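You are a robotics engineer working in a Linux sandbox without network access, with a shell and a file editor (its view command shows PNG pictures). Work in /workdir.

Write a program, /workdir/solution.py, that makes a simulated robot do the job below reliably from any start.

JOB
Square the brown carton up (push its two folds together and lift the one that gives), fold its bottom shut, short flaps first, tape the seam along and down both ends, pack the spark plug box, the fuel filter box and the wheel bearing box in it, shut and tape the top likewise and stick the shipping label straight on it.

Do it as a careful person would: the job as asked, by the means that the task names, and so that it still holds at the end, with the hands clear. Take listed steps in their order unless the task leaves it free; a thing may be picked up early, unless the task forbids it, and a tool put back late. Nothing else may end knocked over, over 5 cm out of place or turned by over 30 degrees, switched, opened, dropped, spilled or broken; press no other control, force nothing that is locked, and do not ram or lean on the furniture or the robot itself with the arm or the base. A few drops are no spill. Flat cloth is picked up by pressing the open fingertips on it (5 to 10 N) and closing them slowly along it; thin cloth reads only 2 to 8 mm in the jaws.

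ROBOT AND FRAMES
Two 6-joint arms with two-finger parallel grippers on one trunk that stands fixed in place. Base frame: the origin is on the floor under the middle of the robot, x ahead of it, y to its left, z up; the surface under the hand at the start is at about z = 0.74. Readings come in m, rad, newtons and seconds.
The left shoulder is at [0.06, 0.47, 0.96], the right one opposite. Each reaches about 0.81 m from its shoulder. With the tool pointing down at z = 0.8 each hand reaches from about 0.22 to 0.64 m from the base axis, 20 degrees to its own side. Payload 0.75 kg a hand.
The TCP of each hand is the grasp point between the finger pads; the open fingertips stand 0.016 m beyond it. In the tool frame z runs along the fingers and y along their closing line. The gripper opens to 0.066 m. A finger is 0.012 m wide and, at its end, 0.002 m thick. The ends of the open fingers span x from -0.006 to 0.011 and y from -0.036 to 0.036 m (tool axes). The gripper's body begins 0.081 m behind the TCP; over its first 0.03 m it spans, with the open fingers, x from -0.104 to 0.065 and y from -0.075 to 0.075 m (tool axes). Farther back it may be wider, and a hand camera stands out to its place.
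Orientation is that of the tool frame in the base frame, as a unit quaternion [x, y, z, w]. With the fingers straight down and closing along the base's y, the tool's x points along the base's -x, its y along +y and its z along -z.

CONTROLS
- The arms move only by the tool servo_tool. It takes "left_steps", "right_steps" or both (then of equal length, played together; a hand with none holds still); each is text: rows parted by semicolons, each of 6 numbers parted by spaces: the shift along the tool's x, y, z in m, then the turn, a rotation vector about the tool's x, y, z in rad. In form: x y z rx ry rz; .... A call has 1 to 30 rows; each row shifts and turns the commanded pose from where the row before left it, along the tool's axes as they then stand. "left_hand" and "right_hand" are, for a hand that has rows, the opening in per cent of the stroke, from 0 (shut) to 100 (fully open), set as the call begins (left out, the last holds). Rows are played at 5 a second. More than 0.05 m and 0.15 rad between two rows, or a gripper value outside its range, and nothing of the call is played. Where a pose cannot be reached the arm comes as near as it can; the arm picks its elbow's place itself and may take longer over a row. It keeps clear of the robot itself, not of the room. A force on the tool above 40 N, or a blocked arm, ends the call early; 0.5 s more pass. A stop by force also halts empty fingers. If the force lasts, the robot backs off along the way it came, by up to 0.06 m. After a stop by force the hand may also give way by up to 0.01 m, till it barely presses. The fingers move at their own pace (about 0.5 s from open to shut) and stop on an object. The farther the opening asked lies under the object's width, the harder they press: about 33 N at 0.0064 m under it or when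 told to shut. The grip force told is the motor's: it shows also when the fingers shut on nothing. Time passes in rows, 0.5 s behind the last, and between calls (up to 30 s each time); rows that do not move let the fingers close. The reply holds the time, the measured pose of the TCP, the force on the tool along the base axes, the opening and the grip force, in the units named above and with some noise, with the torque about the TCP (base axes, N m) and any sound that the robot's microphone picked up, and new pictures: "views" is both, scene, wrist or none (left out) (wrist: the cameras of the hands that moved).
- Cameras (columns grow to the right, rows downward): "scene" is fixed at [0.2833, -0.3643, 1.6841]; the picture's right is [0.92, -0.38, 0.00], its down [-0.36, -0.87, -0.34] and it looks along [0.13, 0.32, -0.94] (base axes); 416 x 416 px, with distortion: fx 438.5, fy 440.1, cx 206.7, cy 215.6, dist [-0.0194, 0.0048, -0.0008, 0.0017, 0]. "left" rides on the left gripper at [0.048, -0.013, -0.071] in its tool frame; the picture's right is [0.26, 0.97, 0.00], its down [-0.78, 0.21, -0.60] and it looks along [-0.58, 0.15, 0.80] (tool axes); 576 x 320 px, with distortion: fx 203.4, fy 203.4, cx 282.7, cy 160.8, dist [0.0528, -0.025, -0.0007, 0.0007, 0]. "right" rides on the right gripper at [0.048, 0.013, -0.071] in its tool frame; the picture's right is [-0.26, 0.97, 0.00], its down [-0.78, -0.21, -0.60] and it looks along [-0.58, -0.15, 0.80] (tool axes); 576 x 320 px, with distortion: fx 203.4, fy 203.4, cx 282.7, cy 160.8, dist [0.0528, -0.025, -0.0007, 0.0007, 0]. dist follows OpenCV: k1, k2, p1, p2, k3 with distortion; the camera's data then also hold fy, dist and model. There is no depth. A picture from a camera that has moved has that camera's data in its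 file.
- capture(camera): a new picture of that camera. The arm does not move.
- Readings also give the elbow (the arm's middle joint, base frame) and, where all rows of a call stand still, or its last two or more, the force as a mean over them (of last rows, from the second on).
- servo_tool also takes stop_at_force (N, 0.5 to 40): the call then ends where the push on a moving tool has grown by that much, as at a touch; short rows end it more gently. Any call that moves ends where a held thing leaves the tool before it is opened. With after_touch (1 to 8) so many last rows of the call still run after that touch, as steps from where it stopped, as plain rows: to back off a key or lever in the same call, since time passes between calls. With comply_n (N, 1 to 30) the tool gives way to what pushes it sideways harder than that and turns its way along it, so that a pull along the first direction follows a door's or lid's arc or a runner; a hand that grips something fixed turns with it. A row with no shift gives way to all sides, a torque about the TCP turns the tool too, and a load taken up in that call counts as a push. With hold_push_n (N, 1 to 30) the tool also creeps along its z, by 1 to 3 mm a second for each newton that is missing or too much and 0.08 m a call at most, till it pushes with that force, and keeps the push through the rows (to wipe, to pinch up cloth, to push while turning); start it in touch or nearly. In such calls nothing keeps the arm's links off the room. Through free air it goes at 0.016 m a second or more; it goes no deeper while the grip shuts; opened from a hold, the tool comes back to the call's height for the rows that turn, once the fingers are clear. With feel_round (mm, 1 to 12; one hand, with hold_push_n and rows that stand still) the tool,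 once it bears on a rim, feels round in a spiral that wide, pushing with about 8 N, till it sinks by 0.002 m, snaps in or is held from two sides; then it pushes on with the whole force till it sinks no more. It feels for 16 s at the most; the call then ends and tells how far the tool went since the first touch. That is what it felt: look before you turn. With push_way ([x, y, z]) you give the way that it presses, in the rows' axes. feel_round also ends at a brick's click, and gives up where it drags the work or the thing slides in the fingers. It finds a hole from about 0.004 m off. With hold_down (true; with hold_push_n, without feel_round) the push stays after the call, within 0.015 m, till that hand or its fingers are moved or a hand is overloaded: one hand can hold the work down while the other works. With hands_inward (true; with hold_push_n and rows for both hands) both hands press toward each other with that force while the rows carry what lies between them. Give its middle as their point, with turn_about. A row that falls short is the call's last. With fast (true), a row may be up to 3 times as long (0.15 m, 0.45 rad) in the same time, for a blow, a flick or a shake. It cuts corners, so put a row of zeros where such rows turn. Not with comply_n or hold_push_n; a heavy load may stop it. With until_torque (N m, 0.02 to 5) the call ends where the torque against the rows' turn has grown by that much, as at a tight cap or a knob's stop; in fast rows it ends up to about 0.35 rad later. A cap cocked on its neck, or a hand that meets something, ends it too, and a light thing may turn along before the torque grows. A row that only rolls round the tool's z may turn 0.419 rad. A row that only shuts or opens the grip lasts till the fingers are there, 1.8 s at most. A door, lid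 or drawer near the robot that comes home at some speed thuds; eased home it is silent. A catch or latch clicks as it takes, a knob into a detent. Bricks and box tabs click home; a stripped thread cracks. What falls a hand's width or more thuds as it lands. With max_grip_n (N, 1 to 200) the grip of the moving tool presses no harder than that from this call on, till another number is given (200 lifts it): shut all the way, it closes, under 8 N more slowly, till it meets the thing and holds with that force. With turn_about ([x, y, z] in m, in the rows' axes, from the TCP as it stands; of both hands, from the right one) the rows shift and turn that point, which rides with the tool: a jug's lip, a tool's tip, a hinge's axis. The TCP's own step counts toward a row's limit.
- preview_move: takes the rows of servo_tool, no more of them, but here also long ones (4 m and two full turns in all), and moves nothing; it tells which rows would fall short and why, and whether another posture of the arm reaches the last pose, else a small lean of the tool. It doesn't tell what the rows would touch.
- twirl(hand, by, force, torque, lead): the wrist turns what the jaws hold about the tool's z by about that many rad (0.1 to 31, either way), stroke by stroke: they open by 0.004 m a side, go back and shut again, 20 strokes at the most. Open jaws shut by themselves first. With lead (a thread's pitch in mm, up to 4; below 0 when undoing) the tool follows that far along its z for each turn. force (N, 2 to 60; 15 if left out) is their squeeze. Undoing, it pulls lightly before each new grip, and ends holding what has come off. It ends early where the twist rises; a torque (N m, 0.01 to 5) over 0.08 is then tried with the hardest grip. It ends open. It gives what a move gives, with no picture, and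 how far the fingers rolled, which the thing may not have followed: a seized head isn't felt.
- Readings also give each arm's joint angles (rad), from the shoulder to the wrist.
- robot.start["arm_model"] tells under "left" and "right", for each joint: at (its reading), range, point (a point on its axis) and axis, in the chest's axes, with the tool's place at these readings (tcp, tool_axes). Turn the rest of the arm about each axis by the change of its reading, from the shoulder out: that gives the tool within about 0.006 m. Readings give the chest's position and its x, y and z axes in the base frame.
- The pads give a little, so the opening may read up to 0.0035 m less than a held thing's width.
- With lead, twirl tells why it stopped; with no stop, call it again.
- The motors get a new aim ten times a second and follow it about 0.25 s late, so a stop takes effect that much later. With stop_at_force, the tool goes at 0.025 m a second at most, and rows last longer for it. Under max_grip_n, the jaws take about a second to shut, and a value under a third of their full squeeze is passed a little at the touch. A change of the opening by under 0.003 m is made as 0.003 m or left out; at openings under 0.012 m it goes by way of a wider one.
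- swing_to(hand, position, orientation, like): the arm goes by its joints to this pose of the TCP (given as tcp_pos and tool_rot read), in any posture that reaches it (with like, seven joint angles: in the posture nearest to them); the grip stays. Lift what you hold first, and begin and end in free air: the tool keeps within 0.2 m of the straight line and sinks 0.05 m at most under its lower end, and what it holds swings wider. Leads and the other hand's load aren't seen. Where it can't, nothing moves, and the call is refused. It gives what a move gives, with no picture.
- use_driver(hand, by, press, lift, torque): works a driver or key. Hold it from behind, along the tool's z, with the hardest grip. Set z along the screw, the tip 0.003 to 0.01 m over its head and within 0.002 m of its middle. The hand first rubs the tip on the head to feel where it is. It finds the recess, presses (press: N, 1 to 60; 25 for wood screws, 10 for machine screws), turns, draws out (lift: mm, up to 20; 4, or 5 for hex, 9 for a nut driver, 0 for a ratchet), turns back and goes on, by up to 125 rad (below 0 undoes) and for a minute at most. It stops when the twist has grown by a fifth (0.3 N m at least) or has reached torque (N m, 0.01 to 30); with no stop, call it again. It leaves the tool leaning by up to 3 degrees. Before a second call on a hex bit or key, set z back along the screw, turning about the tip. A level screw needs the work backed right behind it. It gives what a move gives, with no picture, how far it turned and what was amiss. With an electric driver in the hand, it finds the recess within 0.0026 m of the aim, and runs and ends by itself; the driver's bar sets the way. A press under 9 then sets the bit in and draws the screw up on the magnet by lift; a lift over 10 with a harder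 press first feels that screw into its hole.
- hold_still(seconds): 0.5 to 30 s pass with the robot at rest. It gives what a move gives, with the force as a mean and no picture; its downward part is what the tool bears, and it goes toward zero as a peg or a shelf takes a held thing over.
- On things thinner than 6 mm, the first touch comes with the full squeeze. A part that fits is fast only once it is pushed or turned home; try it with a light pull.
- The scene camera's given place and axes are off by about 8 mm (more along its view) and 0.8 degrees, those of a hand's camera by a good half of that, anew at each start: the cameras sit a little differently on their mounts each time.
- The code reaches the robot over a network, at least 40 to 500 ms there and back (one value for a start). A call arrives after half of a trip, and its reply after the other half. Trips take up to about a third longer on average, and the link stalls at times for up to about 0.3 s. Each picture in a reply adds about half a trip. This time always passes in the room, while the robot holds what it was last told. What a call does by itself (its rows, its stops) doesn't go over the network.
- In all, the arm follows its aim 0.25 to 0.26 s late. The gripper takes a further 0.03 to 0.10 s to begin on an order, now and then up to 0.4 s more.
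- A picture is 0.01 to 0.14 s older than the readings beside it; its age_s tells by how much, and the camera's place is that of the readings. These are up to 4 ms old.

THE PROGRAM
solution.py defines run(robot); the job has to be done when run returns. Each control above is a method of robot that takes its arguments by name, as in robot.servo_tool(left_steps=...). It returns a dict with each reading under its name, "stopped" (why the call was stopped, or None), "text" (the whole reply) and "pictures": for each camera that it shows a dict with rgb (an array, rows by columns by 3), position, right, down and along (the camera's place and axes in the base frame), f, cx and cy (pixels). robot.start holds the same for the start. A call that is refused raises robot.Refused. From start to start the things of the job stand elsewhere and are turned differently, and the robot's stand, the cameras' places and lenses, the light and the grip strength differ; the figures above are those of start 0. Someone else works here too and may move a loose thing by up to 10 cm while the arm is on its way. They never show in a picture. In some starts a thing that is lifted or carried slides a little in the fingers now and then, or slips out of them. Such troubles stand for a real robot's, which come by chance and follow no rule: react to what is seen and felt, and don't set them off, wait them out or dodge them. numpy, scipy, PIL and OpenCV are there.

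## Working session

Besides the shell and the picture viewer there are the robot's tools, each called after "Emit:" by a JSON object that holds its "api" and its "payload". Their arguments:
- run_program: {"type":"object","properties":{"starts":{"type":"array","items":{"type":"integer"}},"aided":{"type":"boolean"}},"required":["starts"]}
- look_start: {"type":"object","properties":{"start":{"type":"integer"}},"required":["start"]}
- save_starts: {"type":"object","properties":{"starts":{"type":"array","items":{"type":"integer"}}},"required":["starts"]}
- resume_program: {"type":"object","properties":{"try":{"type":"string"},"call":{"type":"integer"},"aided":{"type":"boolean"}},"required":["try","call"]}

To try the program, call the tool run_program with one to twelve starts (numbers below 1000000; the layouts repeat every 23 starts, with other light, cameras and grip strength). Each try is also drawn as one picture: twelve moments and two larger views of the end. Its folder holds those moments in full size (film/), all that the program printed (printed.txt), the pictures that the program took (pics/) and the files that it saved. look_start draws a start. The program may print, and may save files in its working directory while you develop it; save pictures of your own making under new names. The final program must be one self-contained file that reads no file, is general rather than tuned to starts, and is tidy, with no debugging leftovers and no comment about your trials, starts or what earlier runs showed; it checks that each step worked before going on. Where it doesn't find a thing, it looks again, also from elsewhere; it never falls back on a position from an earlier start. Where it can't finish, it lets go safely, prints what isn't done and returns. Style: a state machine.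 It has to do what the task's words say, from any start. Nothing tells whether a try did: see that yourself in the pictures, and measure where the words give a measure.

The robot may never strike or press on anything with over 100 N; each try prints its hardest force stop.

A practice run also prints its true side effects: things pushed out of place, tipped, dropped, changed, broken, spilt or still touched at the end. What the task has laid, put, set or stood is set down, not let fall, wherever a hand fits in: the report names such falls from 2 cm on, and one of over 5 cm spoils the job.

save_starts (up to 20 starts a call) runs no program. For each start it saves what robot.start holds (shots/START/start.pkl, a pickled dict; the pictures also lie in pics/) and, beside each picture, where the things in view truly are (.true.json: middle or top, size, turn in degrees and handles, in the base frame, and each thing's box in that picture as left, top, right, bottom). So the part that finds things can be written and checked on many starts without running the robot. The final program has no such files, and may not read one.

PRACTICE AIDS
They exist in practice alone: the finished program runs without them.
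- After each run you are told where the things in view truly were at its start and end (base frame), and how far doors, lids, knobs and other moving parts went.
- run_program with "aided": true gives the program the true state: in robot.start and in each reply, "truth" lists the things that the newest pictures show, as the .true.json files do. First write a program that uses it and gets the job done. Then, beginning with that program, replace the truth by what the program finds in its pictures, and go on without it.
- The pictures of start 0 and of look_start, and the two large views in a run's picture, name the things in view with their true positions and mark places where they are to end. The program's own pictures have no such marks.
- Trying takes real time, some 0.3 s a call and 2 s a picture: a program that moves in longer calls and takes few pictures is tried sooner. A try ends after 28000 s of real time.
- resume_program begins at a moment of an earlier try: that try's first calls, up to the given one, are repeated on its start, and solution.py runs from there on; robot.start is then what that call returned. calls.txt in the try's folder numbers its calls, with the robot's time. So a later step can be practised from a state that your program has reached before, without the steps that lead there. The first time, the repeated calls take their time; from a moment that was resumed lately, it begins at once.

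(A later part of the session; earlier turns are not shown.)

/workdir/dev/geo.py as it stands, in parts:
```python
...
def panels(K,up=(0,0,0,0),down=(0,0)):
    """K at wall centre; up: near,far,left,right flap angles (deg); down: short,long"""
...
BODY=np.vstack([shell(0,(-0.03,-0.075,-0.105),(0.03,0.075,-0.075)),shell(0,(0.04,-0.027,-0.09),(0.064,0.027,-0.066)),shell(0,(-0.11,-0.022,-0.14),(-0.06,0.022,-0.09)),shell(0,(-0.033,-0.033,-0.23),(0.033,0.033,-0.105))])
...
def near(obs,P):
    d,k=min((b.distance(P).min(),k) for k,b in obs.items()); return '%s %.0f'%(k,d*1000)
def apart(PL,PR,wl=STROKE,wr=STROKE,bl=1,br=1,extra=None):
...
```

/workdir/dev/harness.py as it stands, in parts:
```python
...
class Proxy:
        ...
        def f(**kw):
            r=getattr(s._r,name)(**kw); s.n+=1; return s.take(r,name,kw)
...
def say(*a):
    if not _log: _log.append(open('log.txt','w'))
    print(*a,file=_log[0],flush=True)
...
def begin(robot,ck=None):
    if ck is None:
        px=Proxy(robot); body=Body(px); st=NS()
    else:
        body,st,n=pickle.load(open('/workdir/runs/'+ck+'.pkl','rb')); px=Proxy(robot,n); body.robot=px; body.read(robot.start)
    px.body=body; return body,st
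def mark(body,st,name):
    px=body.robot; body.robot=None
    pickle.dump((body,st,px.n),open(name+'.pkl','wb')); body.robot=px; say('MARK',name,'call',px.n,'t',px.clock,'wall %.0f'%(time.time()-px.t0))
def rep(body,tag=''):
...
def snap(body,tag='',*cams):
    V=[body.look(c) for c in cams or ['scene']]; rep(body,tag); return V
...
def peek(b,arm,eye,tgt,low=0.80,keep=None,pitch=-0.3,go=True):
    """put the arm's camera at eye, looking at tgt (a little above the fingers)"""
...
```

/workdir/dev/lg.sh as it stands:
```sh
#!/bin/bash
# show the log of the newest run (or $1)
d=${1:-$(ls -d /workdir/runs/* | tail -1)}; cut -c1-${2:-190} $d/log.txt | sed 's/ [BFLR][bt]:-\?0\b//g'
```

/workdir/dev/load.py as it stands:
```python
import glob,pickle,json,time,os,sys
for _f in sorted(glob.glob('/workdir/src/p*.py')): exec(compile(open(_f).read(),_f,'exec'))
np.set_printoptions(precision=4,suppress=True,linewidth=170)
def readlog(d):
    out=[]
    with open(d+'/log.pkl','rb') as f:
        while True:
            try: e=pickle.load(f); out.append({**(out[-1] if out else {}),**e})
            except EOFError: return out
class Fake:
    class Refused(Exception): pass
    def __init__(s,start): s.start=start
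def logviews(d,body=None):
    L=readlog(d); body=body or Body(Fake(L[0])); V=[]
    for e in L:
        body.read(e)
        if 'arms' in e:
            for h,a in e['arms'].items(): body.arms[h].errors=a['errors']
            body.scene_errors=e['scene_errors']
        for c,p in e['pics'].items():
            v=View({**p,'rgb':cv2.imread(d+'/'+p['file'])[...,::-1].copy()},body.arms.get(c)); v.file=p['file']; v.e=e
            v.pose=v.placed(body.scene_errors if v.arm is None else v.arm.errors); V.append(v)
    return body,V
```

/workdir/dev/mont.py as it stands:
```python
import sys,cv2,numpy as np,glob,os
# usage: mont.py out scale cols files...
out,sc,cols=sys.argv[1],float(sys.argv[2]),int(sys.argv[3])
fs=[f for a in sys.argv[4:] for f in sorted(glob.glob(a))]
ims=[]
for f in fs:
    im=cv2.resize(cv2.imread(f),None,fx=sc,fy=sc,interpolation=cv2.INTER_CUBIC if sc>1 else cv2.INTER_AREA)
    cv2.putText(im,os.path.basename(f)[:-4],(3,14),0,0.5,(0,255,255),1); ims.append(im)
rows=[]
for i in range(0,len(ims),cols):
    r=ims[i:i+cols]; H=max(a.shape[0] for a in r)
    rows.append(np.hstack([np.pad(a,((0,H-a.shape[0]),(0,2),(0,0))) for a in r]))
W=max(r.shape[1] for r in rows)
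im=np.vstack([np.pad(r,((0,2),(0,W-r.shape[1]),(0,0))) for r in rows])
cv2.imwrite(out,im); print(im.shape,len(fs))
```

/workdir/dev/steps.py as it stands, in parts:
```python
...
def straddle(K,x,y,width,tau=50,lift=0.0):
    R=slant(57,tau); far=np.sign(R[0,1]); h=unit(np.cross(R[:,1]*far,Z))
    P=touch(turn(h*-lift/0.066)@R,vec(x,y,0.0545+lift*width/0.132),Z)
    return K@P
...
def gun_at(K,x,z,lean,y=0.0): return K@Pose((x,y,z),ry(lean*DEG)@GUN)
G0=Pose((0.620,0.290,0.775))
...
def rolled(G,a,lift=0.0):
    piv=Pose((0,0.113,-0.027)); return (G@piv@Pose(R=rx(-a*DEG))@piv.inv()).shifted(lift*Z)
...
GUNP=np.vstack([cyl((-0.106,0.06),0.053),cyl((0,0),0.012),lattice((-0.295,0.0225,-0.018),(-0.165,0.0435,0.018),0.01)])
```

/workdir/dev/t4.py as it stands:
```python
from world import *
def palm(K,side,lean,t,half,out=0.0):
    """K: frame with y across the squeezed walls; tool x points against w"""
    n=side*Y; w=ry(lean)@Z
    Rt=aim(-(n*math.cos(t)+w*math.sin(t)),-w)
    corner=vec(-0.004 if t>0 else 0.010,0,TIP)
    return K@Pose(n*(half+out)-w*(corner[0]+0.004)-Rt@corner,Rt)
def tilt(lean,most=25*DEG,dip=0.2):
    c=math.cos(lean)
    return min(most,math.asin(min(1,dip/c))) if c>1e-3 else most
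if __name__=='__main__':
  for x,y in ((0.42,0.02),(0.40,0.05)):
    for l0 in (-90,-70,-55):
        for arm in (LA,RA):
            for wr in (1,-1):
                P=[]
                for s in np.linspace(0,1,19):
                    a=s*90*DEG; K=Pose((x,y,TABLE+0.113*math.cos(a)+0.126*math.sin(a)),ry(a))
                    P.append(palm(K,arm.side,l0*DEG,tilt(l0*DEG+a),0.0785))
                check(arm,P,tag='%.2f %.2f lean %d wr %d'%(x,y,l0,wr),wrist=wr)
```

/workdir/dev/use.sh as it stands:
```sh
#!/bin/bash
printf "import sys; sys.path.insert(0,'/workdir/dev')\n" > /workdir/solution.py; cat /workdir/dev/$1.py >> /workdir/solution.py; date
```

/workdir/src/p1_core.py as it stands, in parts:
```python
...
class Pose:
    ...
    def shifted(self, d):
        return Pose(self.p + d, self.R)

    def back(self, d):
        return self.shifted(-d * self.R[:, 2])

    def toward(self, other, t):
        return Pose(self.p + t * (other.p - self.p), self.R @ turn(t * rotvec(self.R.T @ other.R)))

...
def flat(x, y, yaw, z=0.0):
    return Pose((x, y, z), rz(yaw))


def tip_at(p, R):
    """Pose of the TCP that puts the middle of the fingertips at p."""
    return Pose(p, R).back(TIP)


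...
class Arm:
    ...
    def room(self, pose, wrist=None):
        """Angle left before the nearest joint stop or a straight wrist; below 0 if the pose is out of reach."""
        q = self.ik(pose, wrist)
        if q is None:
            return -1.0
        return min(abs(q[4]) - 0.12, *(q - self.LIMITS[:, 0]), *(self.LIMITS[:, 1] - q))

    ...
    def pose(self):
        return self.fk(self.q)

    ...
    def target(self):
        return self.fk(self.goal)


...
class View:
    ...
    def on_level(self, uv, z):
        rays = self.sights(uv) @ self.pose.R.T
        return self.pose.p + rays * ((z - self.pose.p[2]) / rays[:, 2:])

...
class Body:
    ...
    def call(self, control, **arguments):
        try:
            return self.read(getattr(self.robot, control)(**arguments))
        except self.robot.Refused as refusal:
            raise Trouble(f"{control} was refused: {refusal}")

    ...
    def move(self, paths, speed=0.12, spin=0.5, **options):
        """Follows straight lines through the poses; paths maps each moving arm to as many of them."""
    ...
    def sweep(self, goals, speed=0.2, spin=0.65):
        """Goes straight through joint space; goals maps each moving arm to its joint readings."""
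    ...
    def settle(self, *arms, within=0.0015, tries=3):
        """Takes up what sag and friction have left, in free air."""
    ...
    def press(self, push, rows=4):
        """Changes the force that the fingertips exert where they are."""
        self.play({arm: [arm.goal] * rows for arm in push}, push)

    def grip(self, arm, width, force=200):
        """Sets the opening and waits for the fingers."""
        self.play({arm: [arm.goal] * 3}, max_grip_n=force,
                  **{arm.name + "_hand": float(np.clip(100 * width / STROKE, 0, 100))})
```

```bash
cd /workdir/dev && cat >> steps.py <<'EOF'
HG=G0.inv()@tip_at(vec(0.430,0.323,0.755),DOWN@rz(math.pi))
EOF
cat > e22.py <<'EOF'
from harness import *
from steps import *
def gun(b,tag=''):
    t=b.robot.fresh.get('red tape gun'); say('     gun',t and (t['centre'],t['yaw'],t['tilt']),'pred',(b.left.pose@HG.inv()@vec(-0.141,0.05,0)).round(3),[ (n,t) for n,t in b.robot.fresh.items() if 'tape' in n and 'gun' not in n])
@guarded
def run(robot):
    b,st=begin(robot,'051_start20/held'); L,R=b.left,b.right; P=(L,R)
    K=flat(0.411,0.044,34*DEG,0.866); st.K=K
    g=(rolled(G0,7)@HG).shifted(-0.005*Z)
    b.sweep({L:REST}); b.sweep({L:L.ik(g.back(0.12),-1)}); b.move({L:g.back(0.06)},left_hand=70); b.settle(L)
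    b.move({L:g},speed=0.05); b.settle(L); snap(b,'around','left','scene'); gun(b)
    b.grip(L,0.0); b.call('hold_still',seconds=0.5); snap(b,'gripped','left','scene'); gun(b); mark(b,st,'grip')
    b.move({L:[rolled(G0,a,0.001)@HG for a in range(15,86,10)]},speed=0.06,spin=0.4,push={L:1.5*Z}); snap(b,'rolled','left','scene'); gun(b)
    b.move({L:rolled(G0,85,0.1)@HG},speed=0.06,push={L:3.8*Z}); snap(b,'lifted','left'); 
    b.move({L:[gun_at(flat(0.5,0.36,0),0,0.92,-50)@HG,gun_at(flat(0.36,0.28,15*DEG),0,0.90,-25)@HG]}); snap(b,'hang','left','scene'); gun(b); mark(b,st,'hang')
EOF
cat > t11.py <<'EOF'
from steps import *
K=flat(0.411,0.044,34*DEG,0.866); O=panels(K,(90,90,90,90)); PR=straddle(K,0.03,0,0.066)
seq=[rolled(G0,7),rolled(G0,45),rolled(G0,85),rolled(G0,85,0.1),gun_at(flat(0.5,0.36,0),0,0.92,-50),gun_at(flat(0.36,0.28,15*DEG),0,0.90,-25),gun_at(K,-0.16,0.1,-25,0.12),gun_at(K,-0.16,0.1,-25),gun_at(K,-0.16,0.0,-25),gun_at(K,-0.1255,0.0,-25)]
for a,c in zip(seq,seq[1:]):
    for t in (0.5,1):
        G=a.toward(c,t); p=G@HG; print(round(LA.room(p,-1)/DEG),(LA.ik(p,-1)/DEG).round(),near(O,G@GUNP),near(O,p@BODY),'low %.3f'%(G@GUNP)[:,2].min(),(G@GUNP).min(0)[:2],'apart %.0f'%(1000*apart(p,PR,0.021,bl=-1,extra=G@GUNP)))
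EOF
python3 t11.py; cd ..; dev/use.sh e22
```

```text
34 [   6.   24.  115. -141.  -44.  -23.] farD 151 leftW 141 low 0.744 [0.325  0.2956] apart 248
43 [  -5.   27.  116. -124.  -59.  -45.] farW 164 leftW 192 low 0.748 [0.325  0.3146] apart 286
28 [ -15.   37.  112. -116.  -76.  -59.] leftW 194 leftW 257 low 0.741 [0.325  0.3516] apart 311
10 [ -22.   48.  105. -112.  -95.  -65.] leftW 225 leftW 312 low 0.748 [0.325  0.3921] apart 339
8 [ -22.   40.  108. -111.  -97.  -60.] leftW 225 leftW 312 low 0.798 [0.325  0.3921] apart 331
5 [ -22.   32.  109. -110.  -99.  -54.] leftW 226 leftW 315 low 0.848 [0.325  0.3921] apart 330
5 [ -20.   19.  124. -108. -100.  -35.] leftW 196 leftW 285 low 0.867 [0.2678 0.3625] apart 299
4 [ -17.    7.  134. -104. -101.  -12.] leftW 165 leftW 269 low 0.889 [0.2461 0.333 ] apart 268
14 [ -8.  -9. 149. -90. -91.   3.] leftW 125 leftW 249 low 0.898 [0.215  0.2723] apart 223
20 [ 12. -27. 158. -72. -70.  21.] leftW 116 leftW 243 low 0.888 [0.1968 0.2145] apart 193
28 [ 75. -25. 149.  18. -35. -40.] leftW 66 leftW 203 low 0.921 [0.1288 0.0793] apart 125
42 [ 99.  -1. 119.  64. -49. -78.] leftW 60 leftW 220 low 0.954 [ 0.0651 -0.0535] apart 134
36 [ 93.   7. 108.  60. -43. -77.] leftF 58 leftF 198 low 0.954 [ 0.0987 -0.1032] apart 93
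31 [ 88.  15.  96.  59. -38. -78.] leftF 58 leftF 193 low 0.954 [ 0.1322 -0.1529] apart 62
36 [ 88.  19. 101.  51. -42. -67.] nearW 35 leftF 155 low 0.904 [ 0.1322 -0.1529] apart 81
41 [ 88.  24. 103.  45. -48. -59.] nearW 35 nearW 123 low 0.854 [ 0.1322 -0.1529] apart 114
40 [ 86.  23. 106.  42. -47. -56.] nearW 17 nearW 109 low 0.854 [ 0.1465 -0.1433] apart 104
40 [ 83.  22. 108.  39. -47. -54.] nearW 0 nearW 95 low 0.854 [ 0.1608 -0.1337] apart 90
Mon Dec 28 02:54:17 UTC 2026
```

Emit:
{"api": "resume_program", "payload": {"try": "051_start20", "call": 162, "aided": true}}

```text
start 20: the program ran to its end; ended at 281 s after 19 calls; force stops 0; side effects: pk gun is still touched; pk carton back bottom is still touched; pk carton front bottom is still touched; picture: runs/052_start20/film.png
truly, at the start (base frame, m): brown carton middle [0.465, 0.105, 0.742], turned -90.0 degrees; spark plug box middle [0.355, -0.325, 0.759], turned -90.0 degrees; brown carton inside top [0.42, 0.105, 0.818], turned -90.0 degrees; fuel filter box middle [0.43, -0.35, 0.763], turned -90.0 degrees; wheel bearing box middle [0.435, -0.24, 0.758], turned -90.0 degrees; shipping label middle [0.56, -0.315, 0.821], turned -90.0 degrees; spares board middle [0.48, -0.295, 0.743], turned -90.0 degrees; label feeder middle [0.586, -0.315, 0.783], turned -90.0 degrees; brown carton left bottom flap middle [0.38, 0.14, 0.748], turned to 0.0 degrees (shut 90.0, open 0.0); brown carton front bottom flap middle [0.376, 0.105, 0.742], turned to 0.0 degrees (shut 90.0, open 0.0); brown carton left wall middle [0.465, 0.14, 0.748], turned to 2.0 degrees (shut 90.0, open 0.0); brown carton back bottom flap middle [0.376, -0.045, 0.751], turned to 0.0 degrees (shut 90.0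, open 0.0); brown carton back wall middle [0.465, -0.045, 0.751], turned to 178.0 degrees (shut 90.0, open 0.0); brown carton right bottom flap middle [0.38, -0.08, 0.744], turned to -0.0 degrees (shut 90.0, open 0.0); brown carton left top flap middle [0.55, 0.14, 0.748], turned to 0.0 degrees (shut 90.0, open 0.0); brown carton front top flap middle [0.554, 0.105, 0.742], turned to 0.0 degrees (shut 90.0, open 0.0)
truly, at the end (base frame, m): brown carton middle [0.367, 0.108, 0.866], turned -146.0 degrees; spark plug box middle [0.355, -0.325, 0.759], turned -90.0 degrees; brown carton inside top [0.41, 0.044, 0.911], turned -146.0 degrees; shipping label middle [0.56, -0.315, 0.821], turned -90.0 degrees; brown carton back bottom flap middle [0.427, 0.008, 0.923], turned to 81.2 degrees (shut 90.0, open 0.0); brown carton left bottom flap middle [0.468, 0.086, 0.906], turned to 100.6 degrees (shut 90.0, open 0.0); brown carton front bottom flap middle [0.389, 0.076, 0.92], turned to 85.0 degrees (shut 90.0, open 0.0); red tape gun middle [0.26, 0.247, 1.006], turned 10.0 degrees; brown carton back wall middle [0.448, -0.023, 0.866], turned to 92.6 degrees (shut 90.0, open 0.0); brown carton right bottom flap middle [0.347, 0.0, 0.909], turned to 96.6 degrees (shut 90.0, open 0.0); brown carton left wall middle [0.5, 0.105, 0.866], turned to 87.4 degrees (shut 90.0, open 0.0); brown carton back top flap middle [0.448, -0.023, 0.778], turned to -0.1 degrees (shut 90.0, open 0.0); brown carton left top flap middle [0.5, 0.105, 0.782], turned to 0.0 degrees (shut 90.0, open 0.0); brown carton front top flap middle [0.368, 0.106, 0.778], turned to 3.2 degrees (shut 90.0, open 0.0); tape gun board middle [0.48, 0.34, 0.743], turned -90.0 degrees; carton leaflet middle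 [0.785, -0.03, 0.873], turned -90.0 degrees
truly, parts that move: brown carton left bottom flap turns from 90 (shut) to 0 (open) degrees: 0 at the start, 0 to 171.3 on the way, 100.6 at the end; brown carton front bottom flap turns from 90 (shut) to 0 (open) degrees: 0 at the start, 0 to 86.6 on the way, 85 at the end; brown carton left wall turns from 90 (shut) to 0 (open) degrees: 2 at the start, 2 to 89.1 on the way, 87.4 at the end; brown carton back bottom flap turns from 90 (shut) to 0 (open) degrees: 0 at the start, 0 to 85.4 on the way, 81.2 at the end; brown carton back wall turns from 90 (shut) to 0 (open) degrees: 178 at the start, 90.9 to 178 on the way, 92.6 at the end; brown carton right bottom flap turns from 90 (shut) to 0 (open) degrees: -0 at the start, -0 to 168.1 on the way, 96.6 at the end; brown carton left top flap turns from 90 (shut) to 0 (open) degrees: 0 at the start, 0 to 0 on the way, 0 at the end; brown carton front top flap turns from 90 (shut) to 0 (open) degrees: 0 at the start, -0.5 to 3.8 on the way, 3.2 at the end
```

```bash
cd /workdir && dev/lg.sh "" 230; python3 dev/mont.py v/a.png 0.9 3 "$(ls -d runs/* | tail -1)/p0*.png"
```

```text
169 around l e[-1, -1, 1] F[3, 0, 3] w46 r e[1, -3, 3] F[2, 1, 4] w66 |  Bb:82 Bw:93 Fb:86 Ft:3 Lb:101 Lw:87 Rb:97 C[0.367, 0.108, 0.866] y-146 t90
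     gun ([0.479, 0.34, 0.775], 0.0, 0) pred [0.478 0.343 0.778] []
173 gripped l e[-1, 0, -1] F[-1, 1, 6] w23 r e[1, -4, 3] F[2, 1, 4] w66 |  Bb:82 Bw:93 Fb:85 Ft:3 Lb:101 Lw:87 Rb:97 C[0.367, 0.108, 0.866] y-146 t90
     gun ([0.479, 0.341, 0.775], 0.0, 0) pred [0.478 0.343 0.777] []
MARK grip call 173 t 267.6 wall 24
176 rolled l e[-1, 0, -2] F[-7, -3, 2] w22 r e[1, -4, 3] F[2, -1, 4] w66 |  Bb:81 Bw:93 Fb:85 Ft:3 Lb:101 Lw:87 Rb:97 C[0.367, 0.108, 0.866] y-146 t90
     gun ([0.479, 0.416, 0.812], -2.0, 85) pred [0.478 0.424 0.811] []
178 lifted l e[-1, 0, -2] F[10, 3, -11] w22 r e[1, -4, 3] F[2, 1, 3] w66 |  Bb:81 Bw:93 Fb:85 Ft:3 Lb:101 Lw:87 Rb:97 C[0.367, 0.108, 0.866] y-146 t90
181 hang l e[0, 1, -1] F[10, 1, -6] w22 r e[1, -4, 3] F[2, 1, 5] w66 |  Bb:81 Bw:93 Fb:85 Ft:3 Lb:101 Lw:87 Rb:97 C[0.367, 0.108, 0.866] y-146 t90
     gun ([0.26, 0.247, 1.006], 10.0, 92) pred [0.259 0.254 1.005] []
MARK hang call 181 t 280.7 wall 47
(1504, 1416, 3) 10
```

View /workdir/v/a.png

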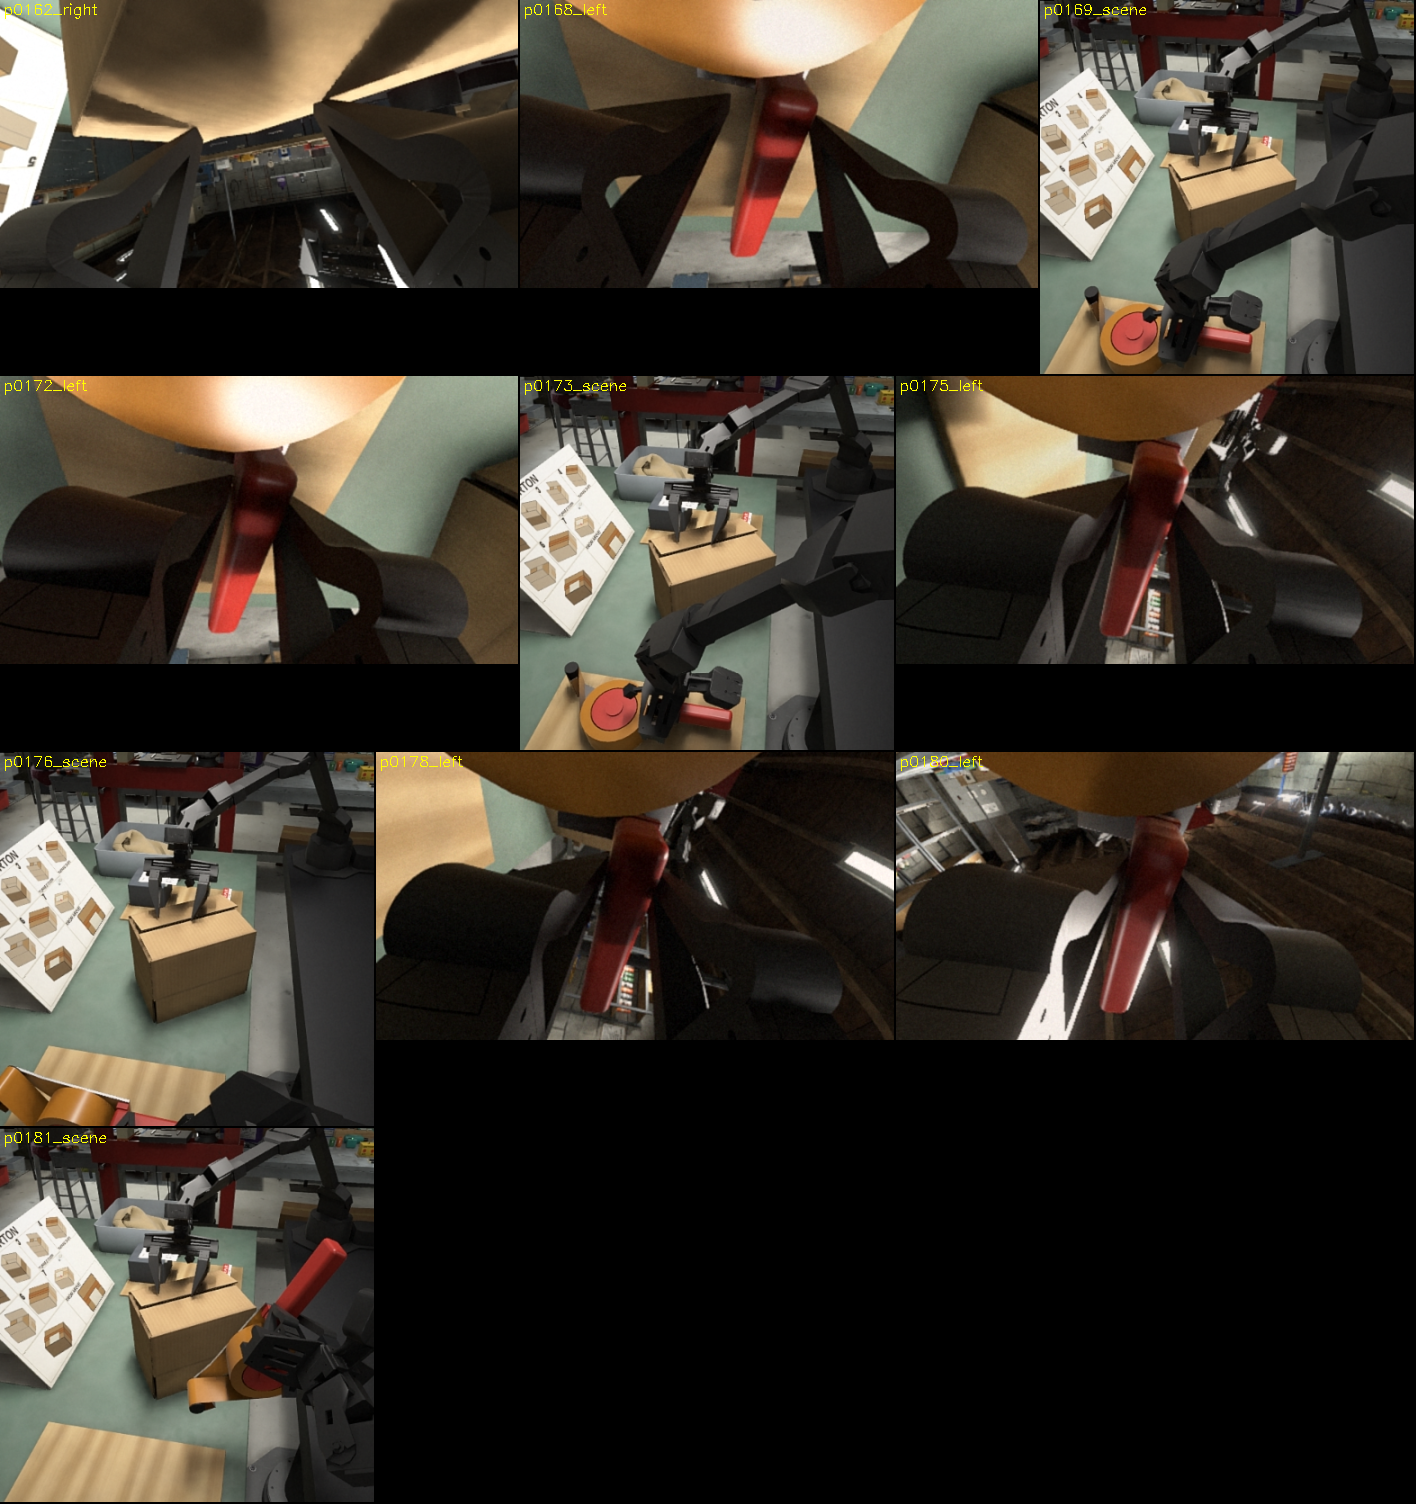

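```bash
cd /workdir/dev
cat > e23.py <<'EOF'
from harness import *
from steps import *
H=Pose((0,0,0.007))@HG
def gun(b,tag=''):
    t=b.robot.fresh.get('red tape gun'); say('     gun',t and (t['centre'],t['yaw'],t['tilt']),'pred',(b.left.pose@H.inv()@vec(-0.141,0.05,0)).round(3),[ (n,t) for n,t in b.robot.fresh.items() if 'tape' in n and 'gun' not in n])
@guarded
def run(robot):
    b,st=begin(robot,'052_start20/hang'); L,R=b.left,b.right; P=(L,R); K=st.K
    def go(ks,f=(0,0),speed=0.04,**kw):
        b.move({L:[gun_at(K,*k)@H for k in ks]},speed=speed,push={L:K.R@vec(f[0],0,3.8+f[1])},**kw)
    b.press({R:-16*Z})
    go([(-0.16,0.06,-25,0.14),(-0.16,0.03,-25),(-0.145,0,-25)],speed=0.1); b.settle(L); snap(b,'before'); gun(b); mark(b,st,'before')
    go([(-0.1255,0,-25)],speed=0.02); b.press({L:K.R@vec(3.5,0,3.8)}); snap(b,'pressed'); gun(b)
    go([(-0.1255,0.05,-22)],(3.5,1.5),0.025); snap(b,'up'); gun(b)
    go([(-0.1255,0.054,-20),(-0.122,0.063,-18)],(3,-1),0.02); go([(-0.1135,0.0665,-15),(-0.085,0.0665,-10)],(2,-6),0.02); snap(b,'on top'); gun(b); mark(b,st,'top')
    b.move({R:R.target.back(0.1).shifted(0.03*Z)},push={R:0*Z}); snap(b,'free','scene','right'); gun(b); mark(b,st,'free')
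    peek(b,R,K@vec(-0.22,-0.12,0.12),K@vec(-0.11,0,0.04),low=0.85); rep(b)
EOF
cd ..; dev/use.sh e23
```

```text
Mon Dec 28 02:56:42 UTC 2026
```

Emit:
{"api": "resume_program", "payload": {"try": "052_start20", "call": 181, "aided": true}}

```text
start 20: the program ran to its end; ended at 312 s after 21 calls; force stops 0; side effects: pk gun is still touched; picture: runs/053_start20/film.png
truly, at the start (base frame, m): brown carton middle [0.465, 0.105, 0.742], turned -90.0 degrees; spark plug box middle [0.355, -0.325, 0.759], turned -90.0 degrees; brown carton inside top [0.42, 0.105, 0.818], turned -90.0 degrees; fuel filter box middle [0.43, -0.35, 0.763], turned -90.0 degrees; wheel bearing box middle [0.435, -0.24, 0.758], turned -90.0 degrees; shipping label middle [0.56, -0.315, 0.821], turned -90.0 degrees; spares board middle [0.48, -0.295, 0.743], turned -90.0 degrees; label feeder middle [0.586, -0.315, 0.783], turned -90.0 degrees; brown carton left bottom flap middle [0.38, 0.14, 0.748], turned to 0.0 degrees (shut 90.0, open 0.0); brown carton front bottom flap middle [0.376, 0.105, 0.742], turned to 0.0 degrees (shut 90.0, open 0.0); brown carton left wall middle [0.465, 0.14, 0.748], turned to 2.0 degrees (shut 90.0, open 0.0); brown carton back bottom flap middle [0.376, -0.045, 0.751], turned to 0.0 degrees (shut 90.0, open 0.0); brown carton back wall middle [0.465, -0.045, 0.751], turned to 178.0 degrees (shut 90.0, open 0.0); brown carton right bottom flap middle [0.38, -0.08, 0.744], turned to -0.0 degrees (shut 90.0, open 0.0); brown carton left top flap middle [0.55, 0.14, 0.748], turned to 0.0 degrees (shut 90.0, open 0.0); brown carton front top flap middle [0.554, 0.105, 0.742], turned to 0.0 degrees (shut 90.0, open 0.0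)
truly, at the end (base frame, m): brown carton middle [0.41, 0.107, 0.866], turned -152.0 degrees; brown carton inside top [0.446, 0.04, 0.911], turned -152.0 degrees; fuel filter box middle [0.43, -0.35, 0.763], turned -90.0 degrees; shipping label middle [0.56, -0.315, 0.821], turned -90.0 degrees; red tape gun middle [0.282, -0.041, 1.058], turned 18.0 degrees; brown carton right bottom flap middle [0.379, 0.002, 0.909], turned to 96.6 degrees (shut 90.0, open 0.0); brown carton right wall middle [0.345, -0.015, 0.866], turned to 87.4 degrees (shut 90.0, open 0.0); brown carton back bottom flap middle [0.464, -0.007, 0.944], turned to 45.8 degrees (shut 90.0, open 0.0); brown carton back wall middle [0.477, -0.031, 0.866], turned to 92.6 degrees (shut 90.0, open 0.0); brown carton right top flap middle [0.345, -0.015, 0.782], turned to 0.1 degrees (shut 90.0, open 0.0); brown carton front bottom flap middle [0.424, 0.081, 0.941], turned to 50.4 degrees (shut 90.0, open 0.0); brown carton back top flap middle [0.476, -0.03, 0.778], turned to 1.5 degrees (shut 90.0, open 0.0); brown carton left bottom flap middle [0.508, 0.075, 0.906], turned to 100.5 degrees (shut 90.0, open 0.0); brown carton front top flap middle [0.41, 0.107, 0.778], turned to -0.1 degrees (shut 90.0, open 0.0); brown carton left wall middle [0.542, 0.091, 0.866], turned to 87.4 degrees (shut 90.0, open 0.0); spares board middle [0.48, -0.295, 0.743], turned -90.0 degrees
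truly, parts that move: brown carton left bottom flap turns from 90 (shut) to 0 (open) degrees: 0 at the start, 0 to 100.6 on the way, 100.5 at the end; brown carton front bottom flap turns from 90 (shut) to 0 (open) degrees: 0 at the start, 0 to 86.3 on the way, 50.4 at the end; brown carton left wall turns from 90 (shut) to 0 (open) degrees: 2 at the start, 2 to 87.4 on the way, 87.4 at the end; brown carton back bottom flap turns from 90 (shut) to 0 (open) degrees: 0 at the start, 0 to 82.7 on the way, 45.8 at the end; brown carton back wall turns from 90 (shut) to 0 (open) degrees: 178 at the start, 92.6 to 178 on the way, 92.6 at the end; brown carton right bottom flap turns from 90 (shut) to 0 (open) degrees: -0 at the start, -0 to 96.6 on the way, 96.6 at the end; brown carton left top flap turns from 90 (shut) to 0 (open) degrees: 0 at the start, 0 to 0 on the way, 0 at the end; brown carton front top flap turns from 90 (shut) to 0 (open) degrees: 0 at the start, -0.1 to 3.3 on the way, -0.1 at the end
```

```bash
cd /workdir && dev/lg.sh "" 230; python3 dev/mont.py v/a.png 1.0 3 "$(ls -d runs/* | tail -1)/p0*.png"
```

```text
187 before l e[1, 0, -1] F[0, -2, -11] w22 r e[0, -3, 2] F[4, 2, 8] w66 |  Bb:82 Bw:93 Fb:86 Ft:3 Lb:101 Lw:87 Rb:97 C[0.367, 0.108, 0.866] y-146 t90
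     gun ([0.203, -0.096, 0.974], 28.0, 92) pred [ 0.205 -0.096  0.971] []
MARK before call 187 t 291.4 wall 18
190 pressed l e[2, 0, -2] F[-2, -13, -8] w22 r e[0, -3, 2] F[3, 2, 8] w66 |  Bb:82 Bw:93 Fb:86 Ft:3 Lb:101 Lw:87 Rb:97 C[0.367, 0.108, 0.866] y-146 t90
     gun ([0.219, -0.085, 0.974], 29.0, 92) pred [ 0.22  -0.085  0.971] []
192 up l e[3, 2, 2] F[-4, -1, -11] w22 r e[0, -3, 2] F[3, 1, 8] w66 |  Bb:82 Bw:93 Fb:86 Ft:3 Lb:101 Lw:87 Rb:97 C[0.367, 0.108, 0.866] y-146 t90
     gun ([0.225, -0.081, 1.034], 27.0, 92) pred [ 0.227 -0.081  1.03 ] []
195 on top l e[-7, -3, -3] F[-2, -15, -2] w23 r e[0, -3, 2] F[3, 3, 7] w66 |  Bb:82 Bw:93 Fb:86 Ft:3 Lb:101 Lw:87 Rb:97 C[0.367, 0.108, 0.866] y-146 t90
     gun ([0.264, -0.051, 1.064], -61.0, 92) pred [ 0.269 -0.049  1.06 ] []
MARK top call 195 t 305.0 wall 43
198 free l e[3, 3, -4] F[2, -8, -4] w22 r e[0, -1, 0] F[10, 9, 0] w66 |  Bb:46 Bt:2 Bw:93 Fb:50 Lb:100 Lw:87 Rb:97 C[0.41, 0.107, 0.866] y-152 t90
     gun ([0.281, -0.042, 1.059], 17.0, 93) pred [ 0.282 -0.041  1.058] []
MARK free call 198 t 307.3 wall 48
202  l e[3, 4, -5] F[1, -6, -4] w22 r e[1, 0, 1] F[7, 6, -2] w66 |  Bb:46 Bt:2 Bw:93 Fb:50 Lb:100 Lw:87 Rb:97 Rw:87 C[0.41, 0.107, 0.866] y-152 t90
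(1158, 1734, 3) 9
```

View /workdir/v/a.png

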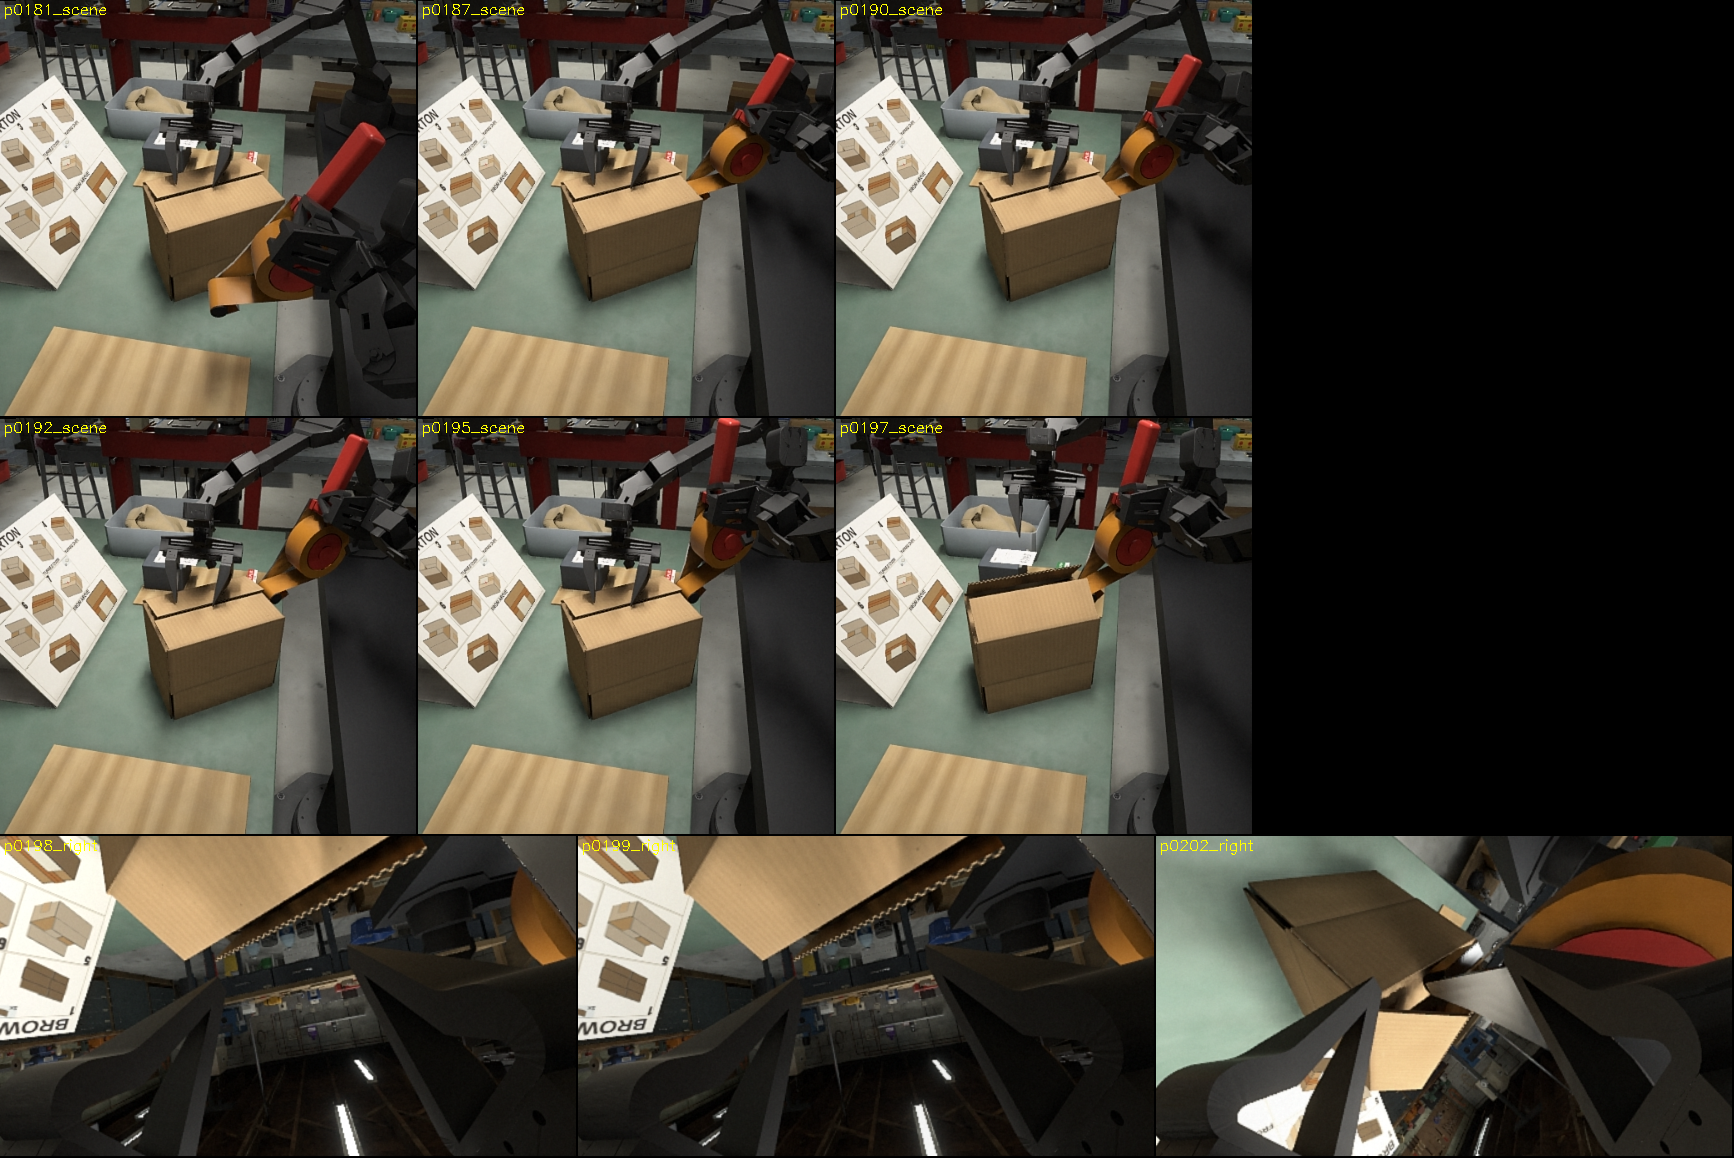

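```bash
cd /workdir/dev && cat > e24.py <<'EOF'
from harness import *
from steps import *
@guarded
def run(robot):
    b,st=begin(robot,'007_start21/cal'); L,R=b.left,b.right
    t=vec(0.60,0.305,0.785)
    for eye in ((0.585,0.31,0.895),(0.58,0.22,0.87),(0.57,0.40,0.875),(0.66,0.33,0.89),(0.53,0.25,0.88)):
        v=peek(b,L,vec(*eye),t,low=0.812,pitch=-0.35)
        b.move({L:L.target.shifted(0.05*Z)})
EOF
cd ..; dev/use.sh e24
```

```text
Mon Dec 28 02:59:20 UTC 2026
```

Emit:
{"api": "resume_program", "payload": {"try": "007_start21", "call": 45, "aided": true}}

```text
start 21: the program ran to its end; ended at 88 s after 12 calls; force stops 0; side effects: none; picture: runs/054_start21/film.png
truly, at the start (base frame, m): spark plug box middle [0.355, -0.325, 0.759], turned -90.0 degrees; brown carton inside top [0.42, 0.105, 0.818], turned -90.0 degrees; fuel filter box middle [0.43, -0.35, 0.763], turned -90.0 degrees; wheel bearing box middle [0.435, -0.24, 0.758], turned -90.0 degrees; shipping label middle [0.56, -0.315, 0.821], turned -90.0 degrees; brown carton left bottom flap middle [0.38, 0.14, 0.748], turned to 0.0 degrees (shut 90.0, open 0.0); brown carton front bottom flap middle [0.376, 0.105, 0.742], turned to 0.0 degrees (shut 90.0, open 0.0); brown carton left wall middle [0.465, 0.14, 0.748], turned to 2.0 degrees (shut 90.0, open 0.0); label feeder middle [0.586, -0.315, 0.783], turned -90.0 degrees; brown carton back bottom flap middle [0.376, -0.045, 0.751], turned to 0.0 degrees (shut 90.0, open 0.0); spares board middle [0.48, -0.295, 0.743], turned -90.0 degrees; brown carton back wall middle [0.465, -0.045, 0.751], turned to 178.0 degrees (shut 90.0, open 0.0); brown carton right bottom flap middle [0.38, -0.08, 0.744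], turned to -0.0 degrees (shut 90.0, open 0.0); brown carton left top flap middle [0.55, 0.14, 0.748], turned to 0.0 degrees (shut 90.0, open 0.0); brown carton front top flap middle [0.554, 0.105, 0.742], turned to 0.0 degrees (shut 90.0, open 0.0); brown carton right wall middle [0.465, -0.08, 0.744], turned to 2.0 degrees (shut 90.0, open 0.0)
truly, at the end (base frame, m): spark plug box middle [0.355, -0.325, 0.759], turned -90.0 degrees; brown carton inside top [0.42, 0.105, 0.818], turned -90.0 degrees; fuel filter box middle [0.43, -0.35, 0.763], turned -90.0 degrees; wheel bearing box middle [0.435, -0.24, 0.758], turned -90.0 degrees; shipping label middle [0.56, -0.315, 0.821], turned -90.0 degrees; red tape gun middle [0.479, 0.34, 0.775], turned 0.0 degrees; tape gun board middle [0.48, 0.34, 0.743], turned -90.0 degrees; brown carton left top flap middle [0.55, 0.14, 0.748], turned to 0.0 degrees (shut 90.0, open 0.0); brown carton left wall middle [0.465, 0.14, 0.748], turned to 2.0 degrees (shut 90.0, open 0.0); brown carton front top flap middle [0.554, 0.105, 0.742], turned to 0.0 degrees (shut 90.0, open 0.0); brown carton left bottom flap middle [0.38, 0.14, 0.748], turned to 0.0 degrees (shut 90.0, open 0.0); brown carton front bottom flap middle [0.376, 0.105, 0.742], turned to 0.0 degrees (shut 90.0, open 0.0); brown carton back top flap middle [0.554, -0.045, 0.751], turned to 0.0 degrees (shut 90.0, open 0.0); carton leaflet middle [0.785, -0.03, 0.873], turned -90.0 degrees; brown carton back wall middle [0.465, -0.045, 0.751], turned to 178.0 degrees (shut 90.0, open 0.0); brown carton right top flap middle [0.55, -0.08, 0.744], turned to -0.0 degrees (shut 90.0, open 0.0)
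truly, parts that move: brown carton left bottom flap turns from 90 (shut) to 0 (open) degrees: 0 at the start, 0 to 0 on the way, 0 at the end; brown carton front bottom flap turns from 90 (shut) to 0 (open) degrees: 0 at the start, 0 to 0 on the way, 0 at the end; brown carton left wall turns from 90 (shut) to 0 (open) degrees: 2 at the start, 2 to 2 on the way, 2 at the end; brown carton back bottom flap turns from 90 (shut) to 0 (open) degrees: 0 at the start, 0 to 0 on the way, 0 at the end; brown carton back wall turns from 90 (shut) to 0 (open) degrees: 178 at the start, 178 to 178 on the way, 178 at the end; brown carton right bottom flap turns from 90 (shut) to 0 (open) degrees: -0 at the start, -0 to -0 on the way, -0 at the end; brown carton left top flap turns from 90 (shut) to 0 (open) degrees: 0 at the start, 0 to 0 on the way, 0 at the end; brown carton front top flap turns from 90 (shut) to 0 (open) degrees: 0 at the start, 0 to 0 on the way, 0 at the end
```

```bash
cd /workdir && dev/lg.sh "" 230; python3 dev/mont.py v/a.png 1.5 2 "$(ls -d runs/* | tail -1)/p0*left.png"
```

```text
no peek [0.585 0.31  0.895]
no peek [0.58 0.22 0.87]
no peek [0.66 0.33 0.89]
(964, 1732, 3) 3
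```

View /workdir/v/a.png

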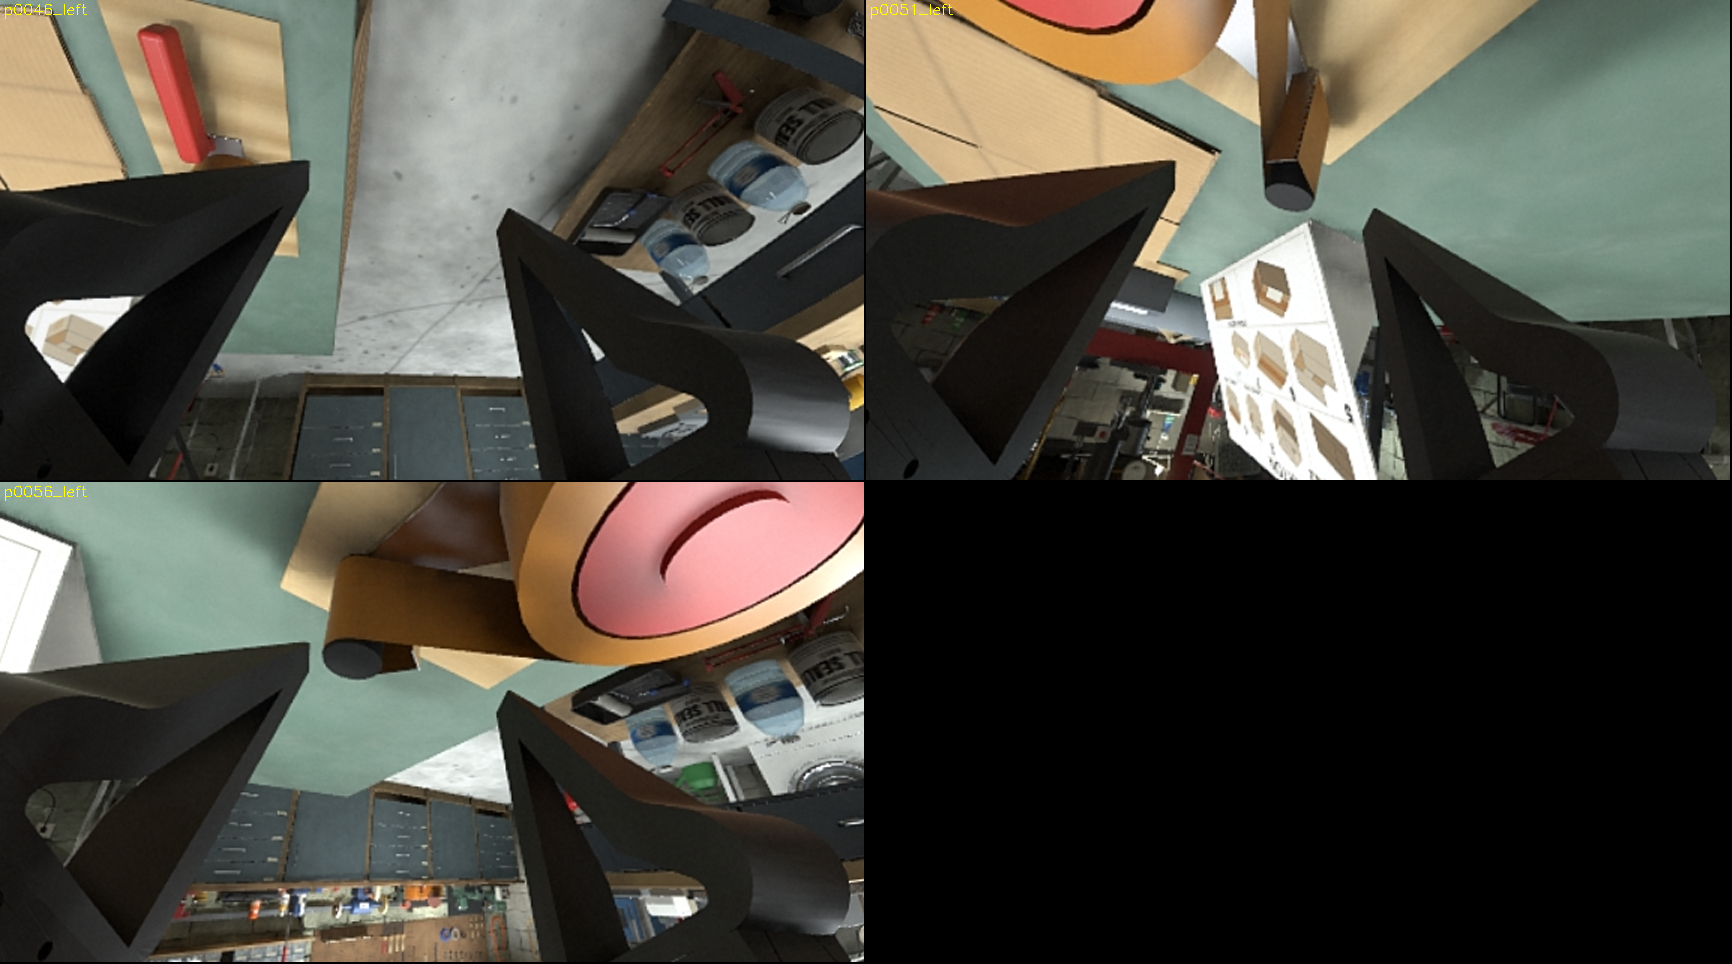

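```bash
cd /workdir && python3 - <<'EOF'
import cv2,numpy as np
a=cv2.imread('runs/054_start21/p0051_left.png')[0:160,220:360]; b=cv2.imread('runs/054_start21/p0056_left.png')[0:160,190:400]
im=np.hstack([a,b]); cv2.imwrite('v/a.png',cv2.resize(im,None,fx=4.5,fy=4.5,interpolation=cv2.INTER_CUBIC))
EOF
cd dev; python3 - <<'EOF'
from load import *
b,V=logviews('/workdir/runs/054_start21')
for v in V:
    if v.file=='p0051_left.png':
        for n,uv,z in (('roller',(283,131),.802),('blade top',(290,108),.799),('blade bottom',(297,46),.751),('tape corner top',(300,113),.799),('tape corner',(308,70),.751),('tape lead',(266,124),.799),('tape lead2',(259,0),.799)): print(v.file,n,v.on_level([uv],z)[0])
    if v.file=='p0056_left.png':
        for n,uv,z in (('roller',(235,117),.802),('blade top',(276,111),.799),('tape corner',(278,124),.799),('lead',(232,104),.799),('lead',(370,119),.799)): print(v.file,n,v.on_level([uv],z)[0])
EOF
```

```text
p0051_left.png roller [0.6202 0.2952 0.802 ]
p0051_left.png blade top [0.6125 0.3159 0.799 ]
p0051_left.png blade bottom [0.6066 0.3159 0.751 ]
p0051_left.png tape corner top [0.6195 0.3164 0.799 ]
p0051_left.png tape corner [0.6236 0.3053 0.751 ]
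p0051_left.png tape lead [0.6091 0.2889 0.799 ]
p0051_left.png tape lead2 [0.5744 0.3569 0.799 ]
p0056_left.png roller [0.6155 0.2875 0.802 ]
p0056_left.png blade top [0.5996 0.306  0.799 ]
p0056_left.png tape corner [0.6089 0.3143 0.799 ]
p0056_left.png lead [0.6097 0.2827 0.799 ]
p0056_left.png lead [0.5709 0.3584 0.799 ]
```

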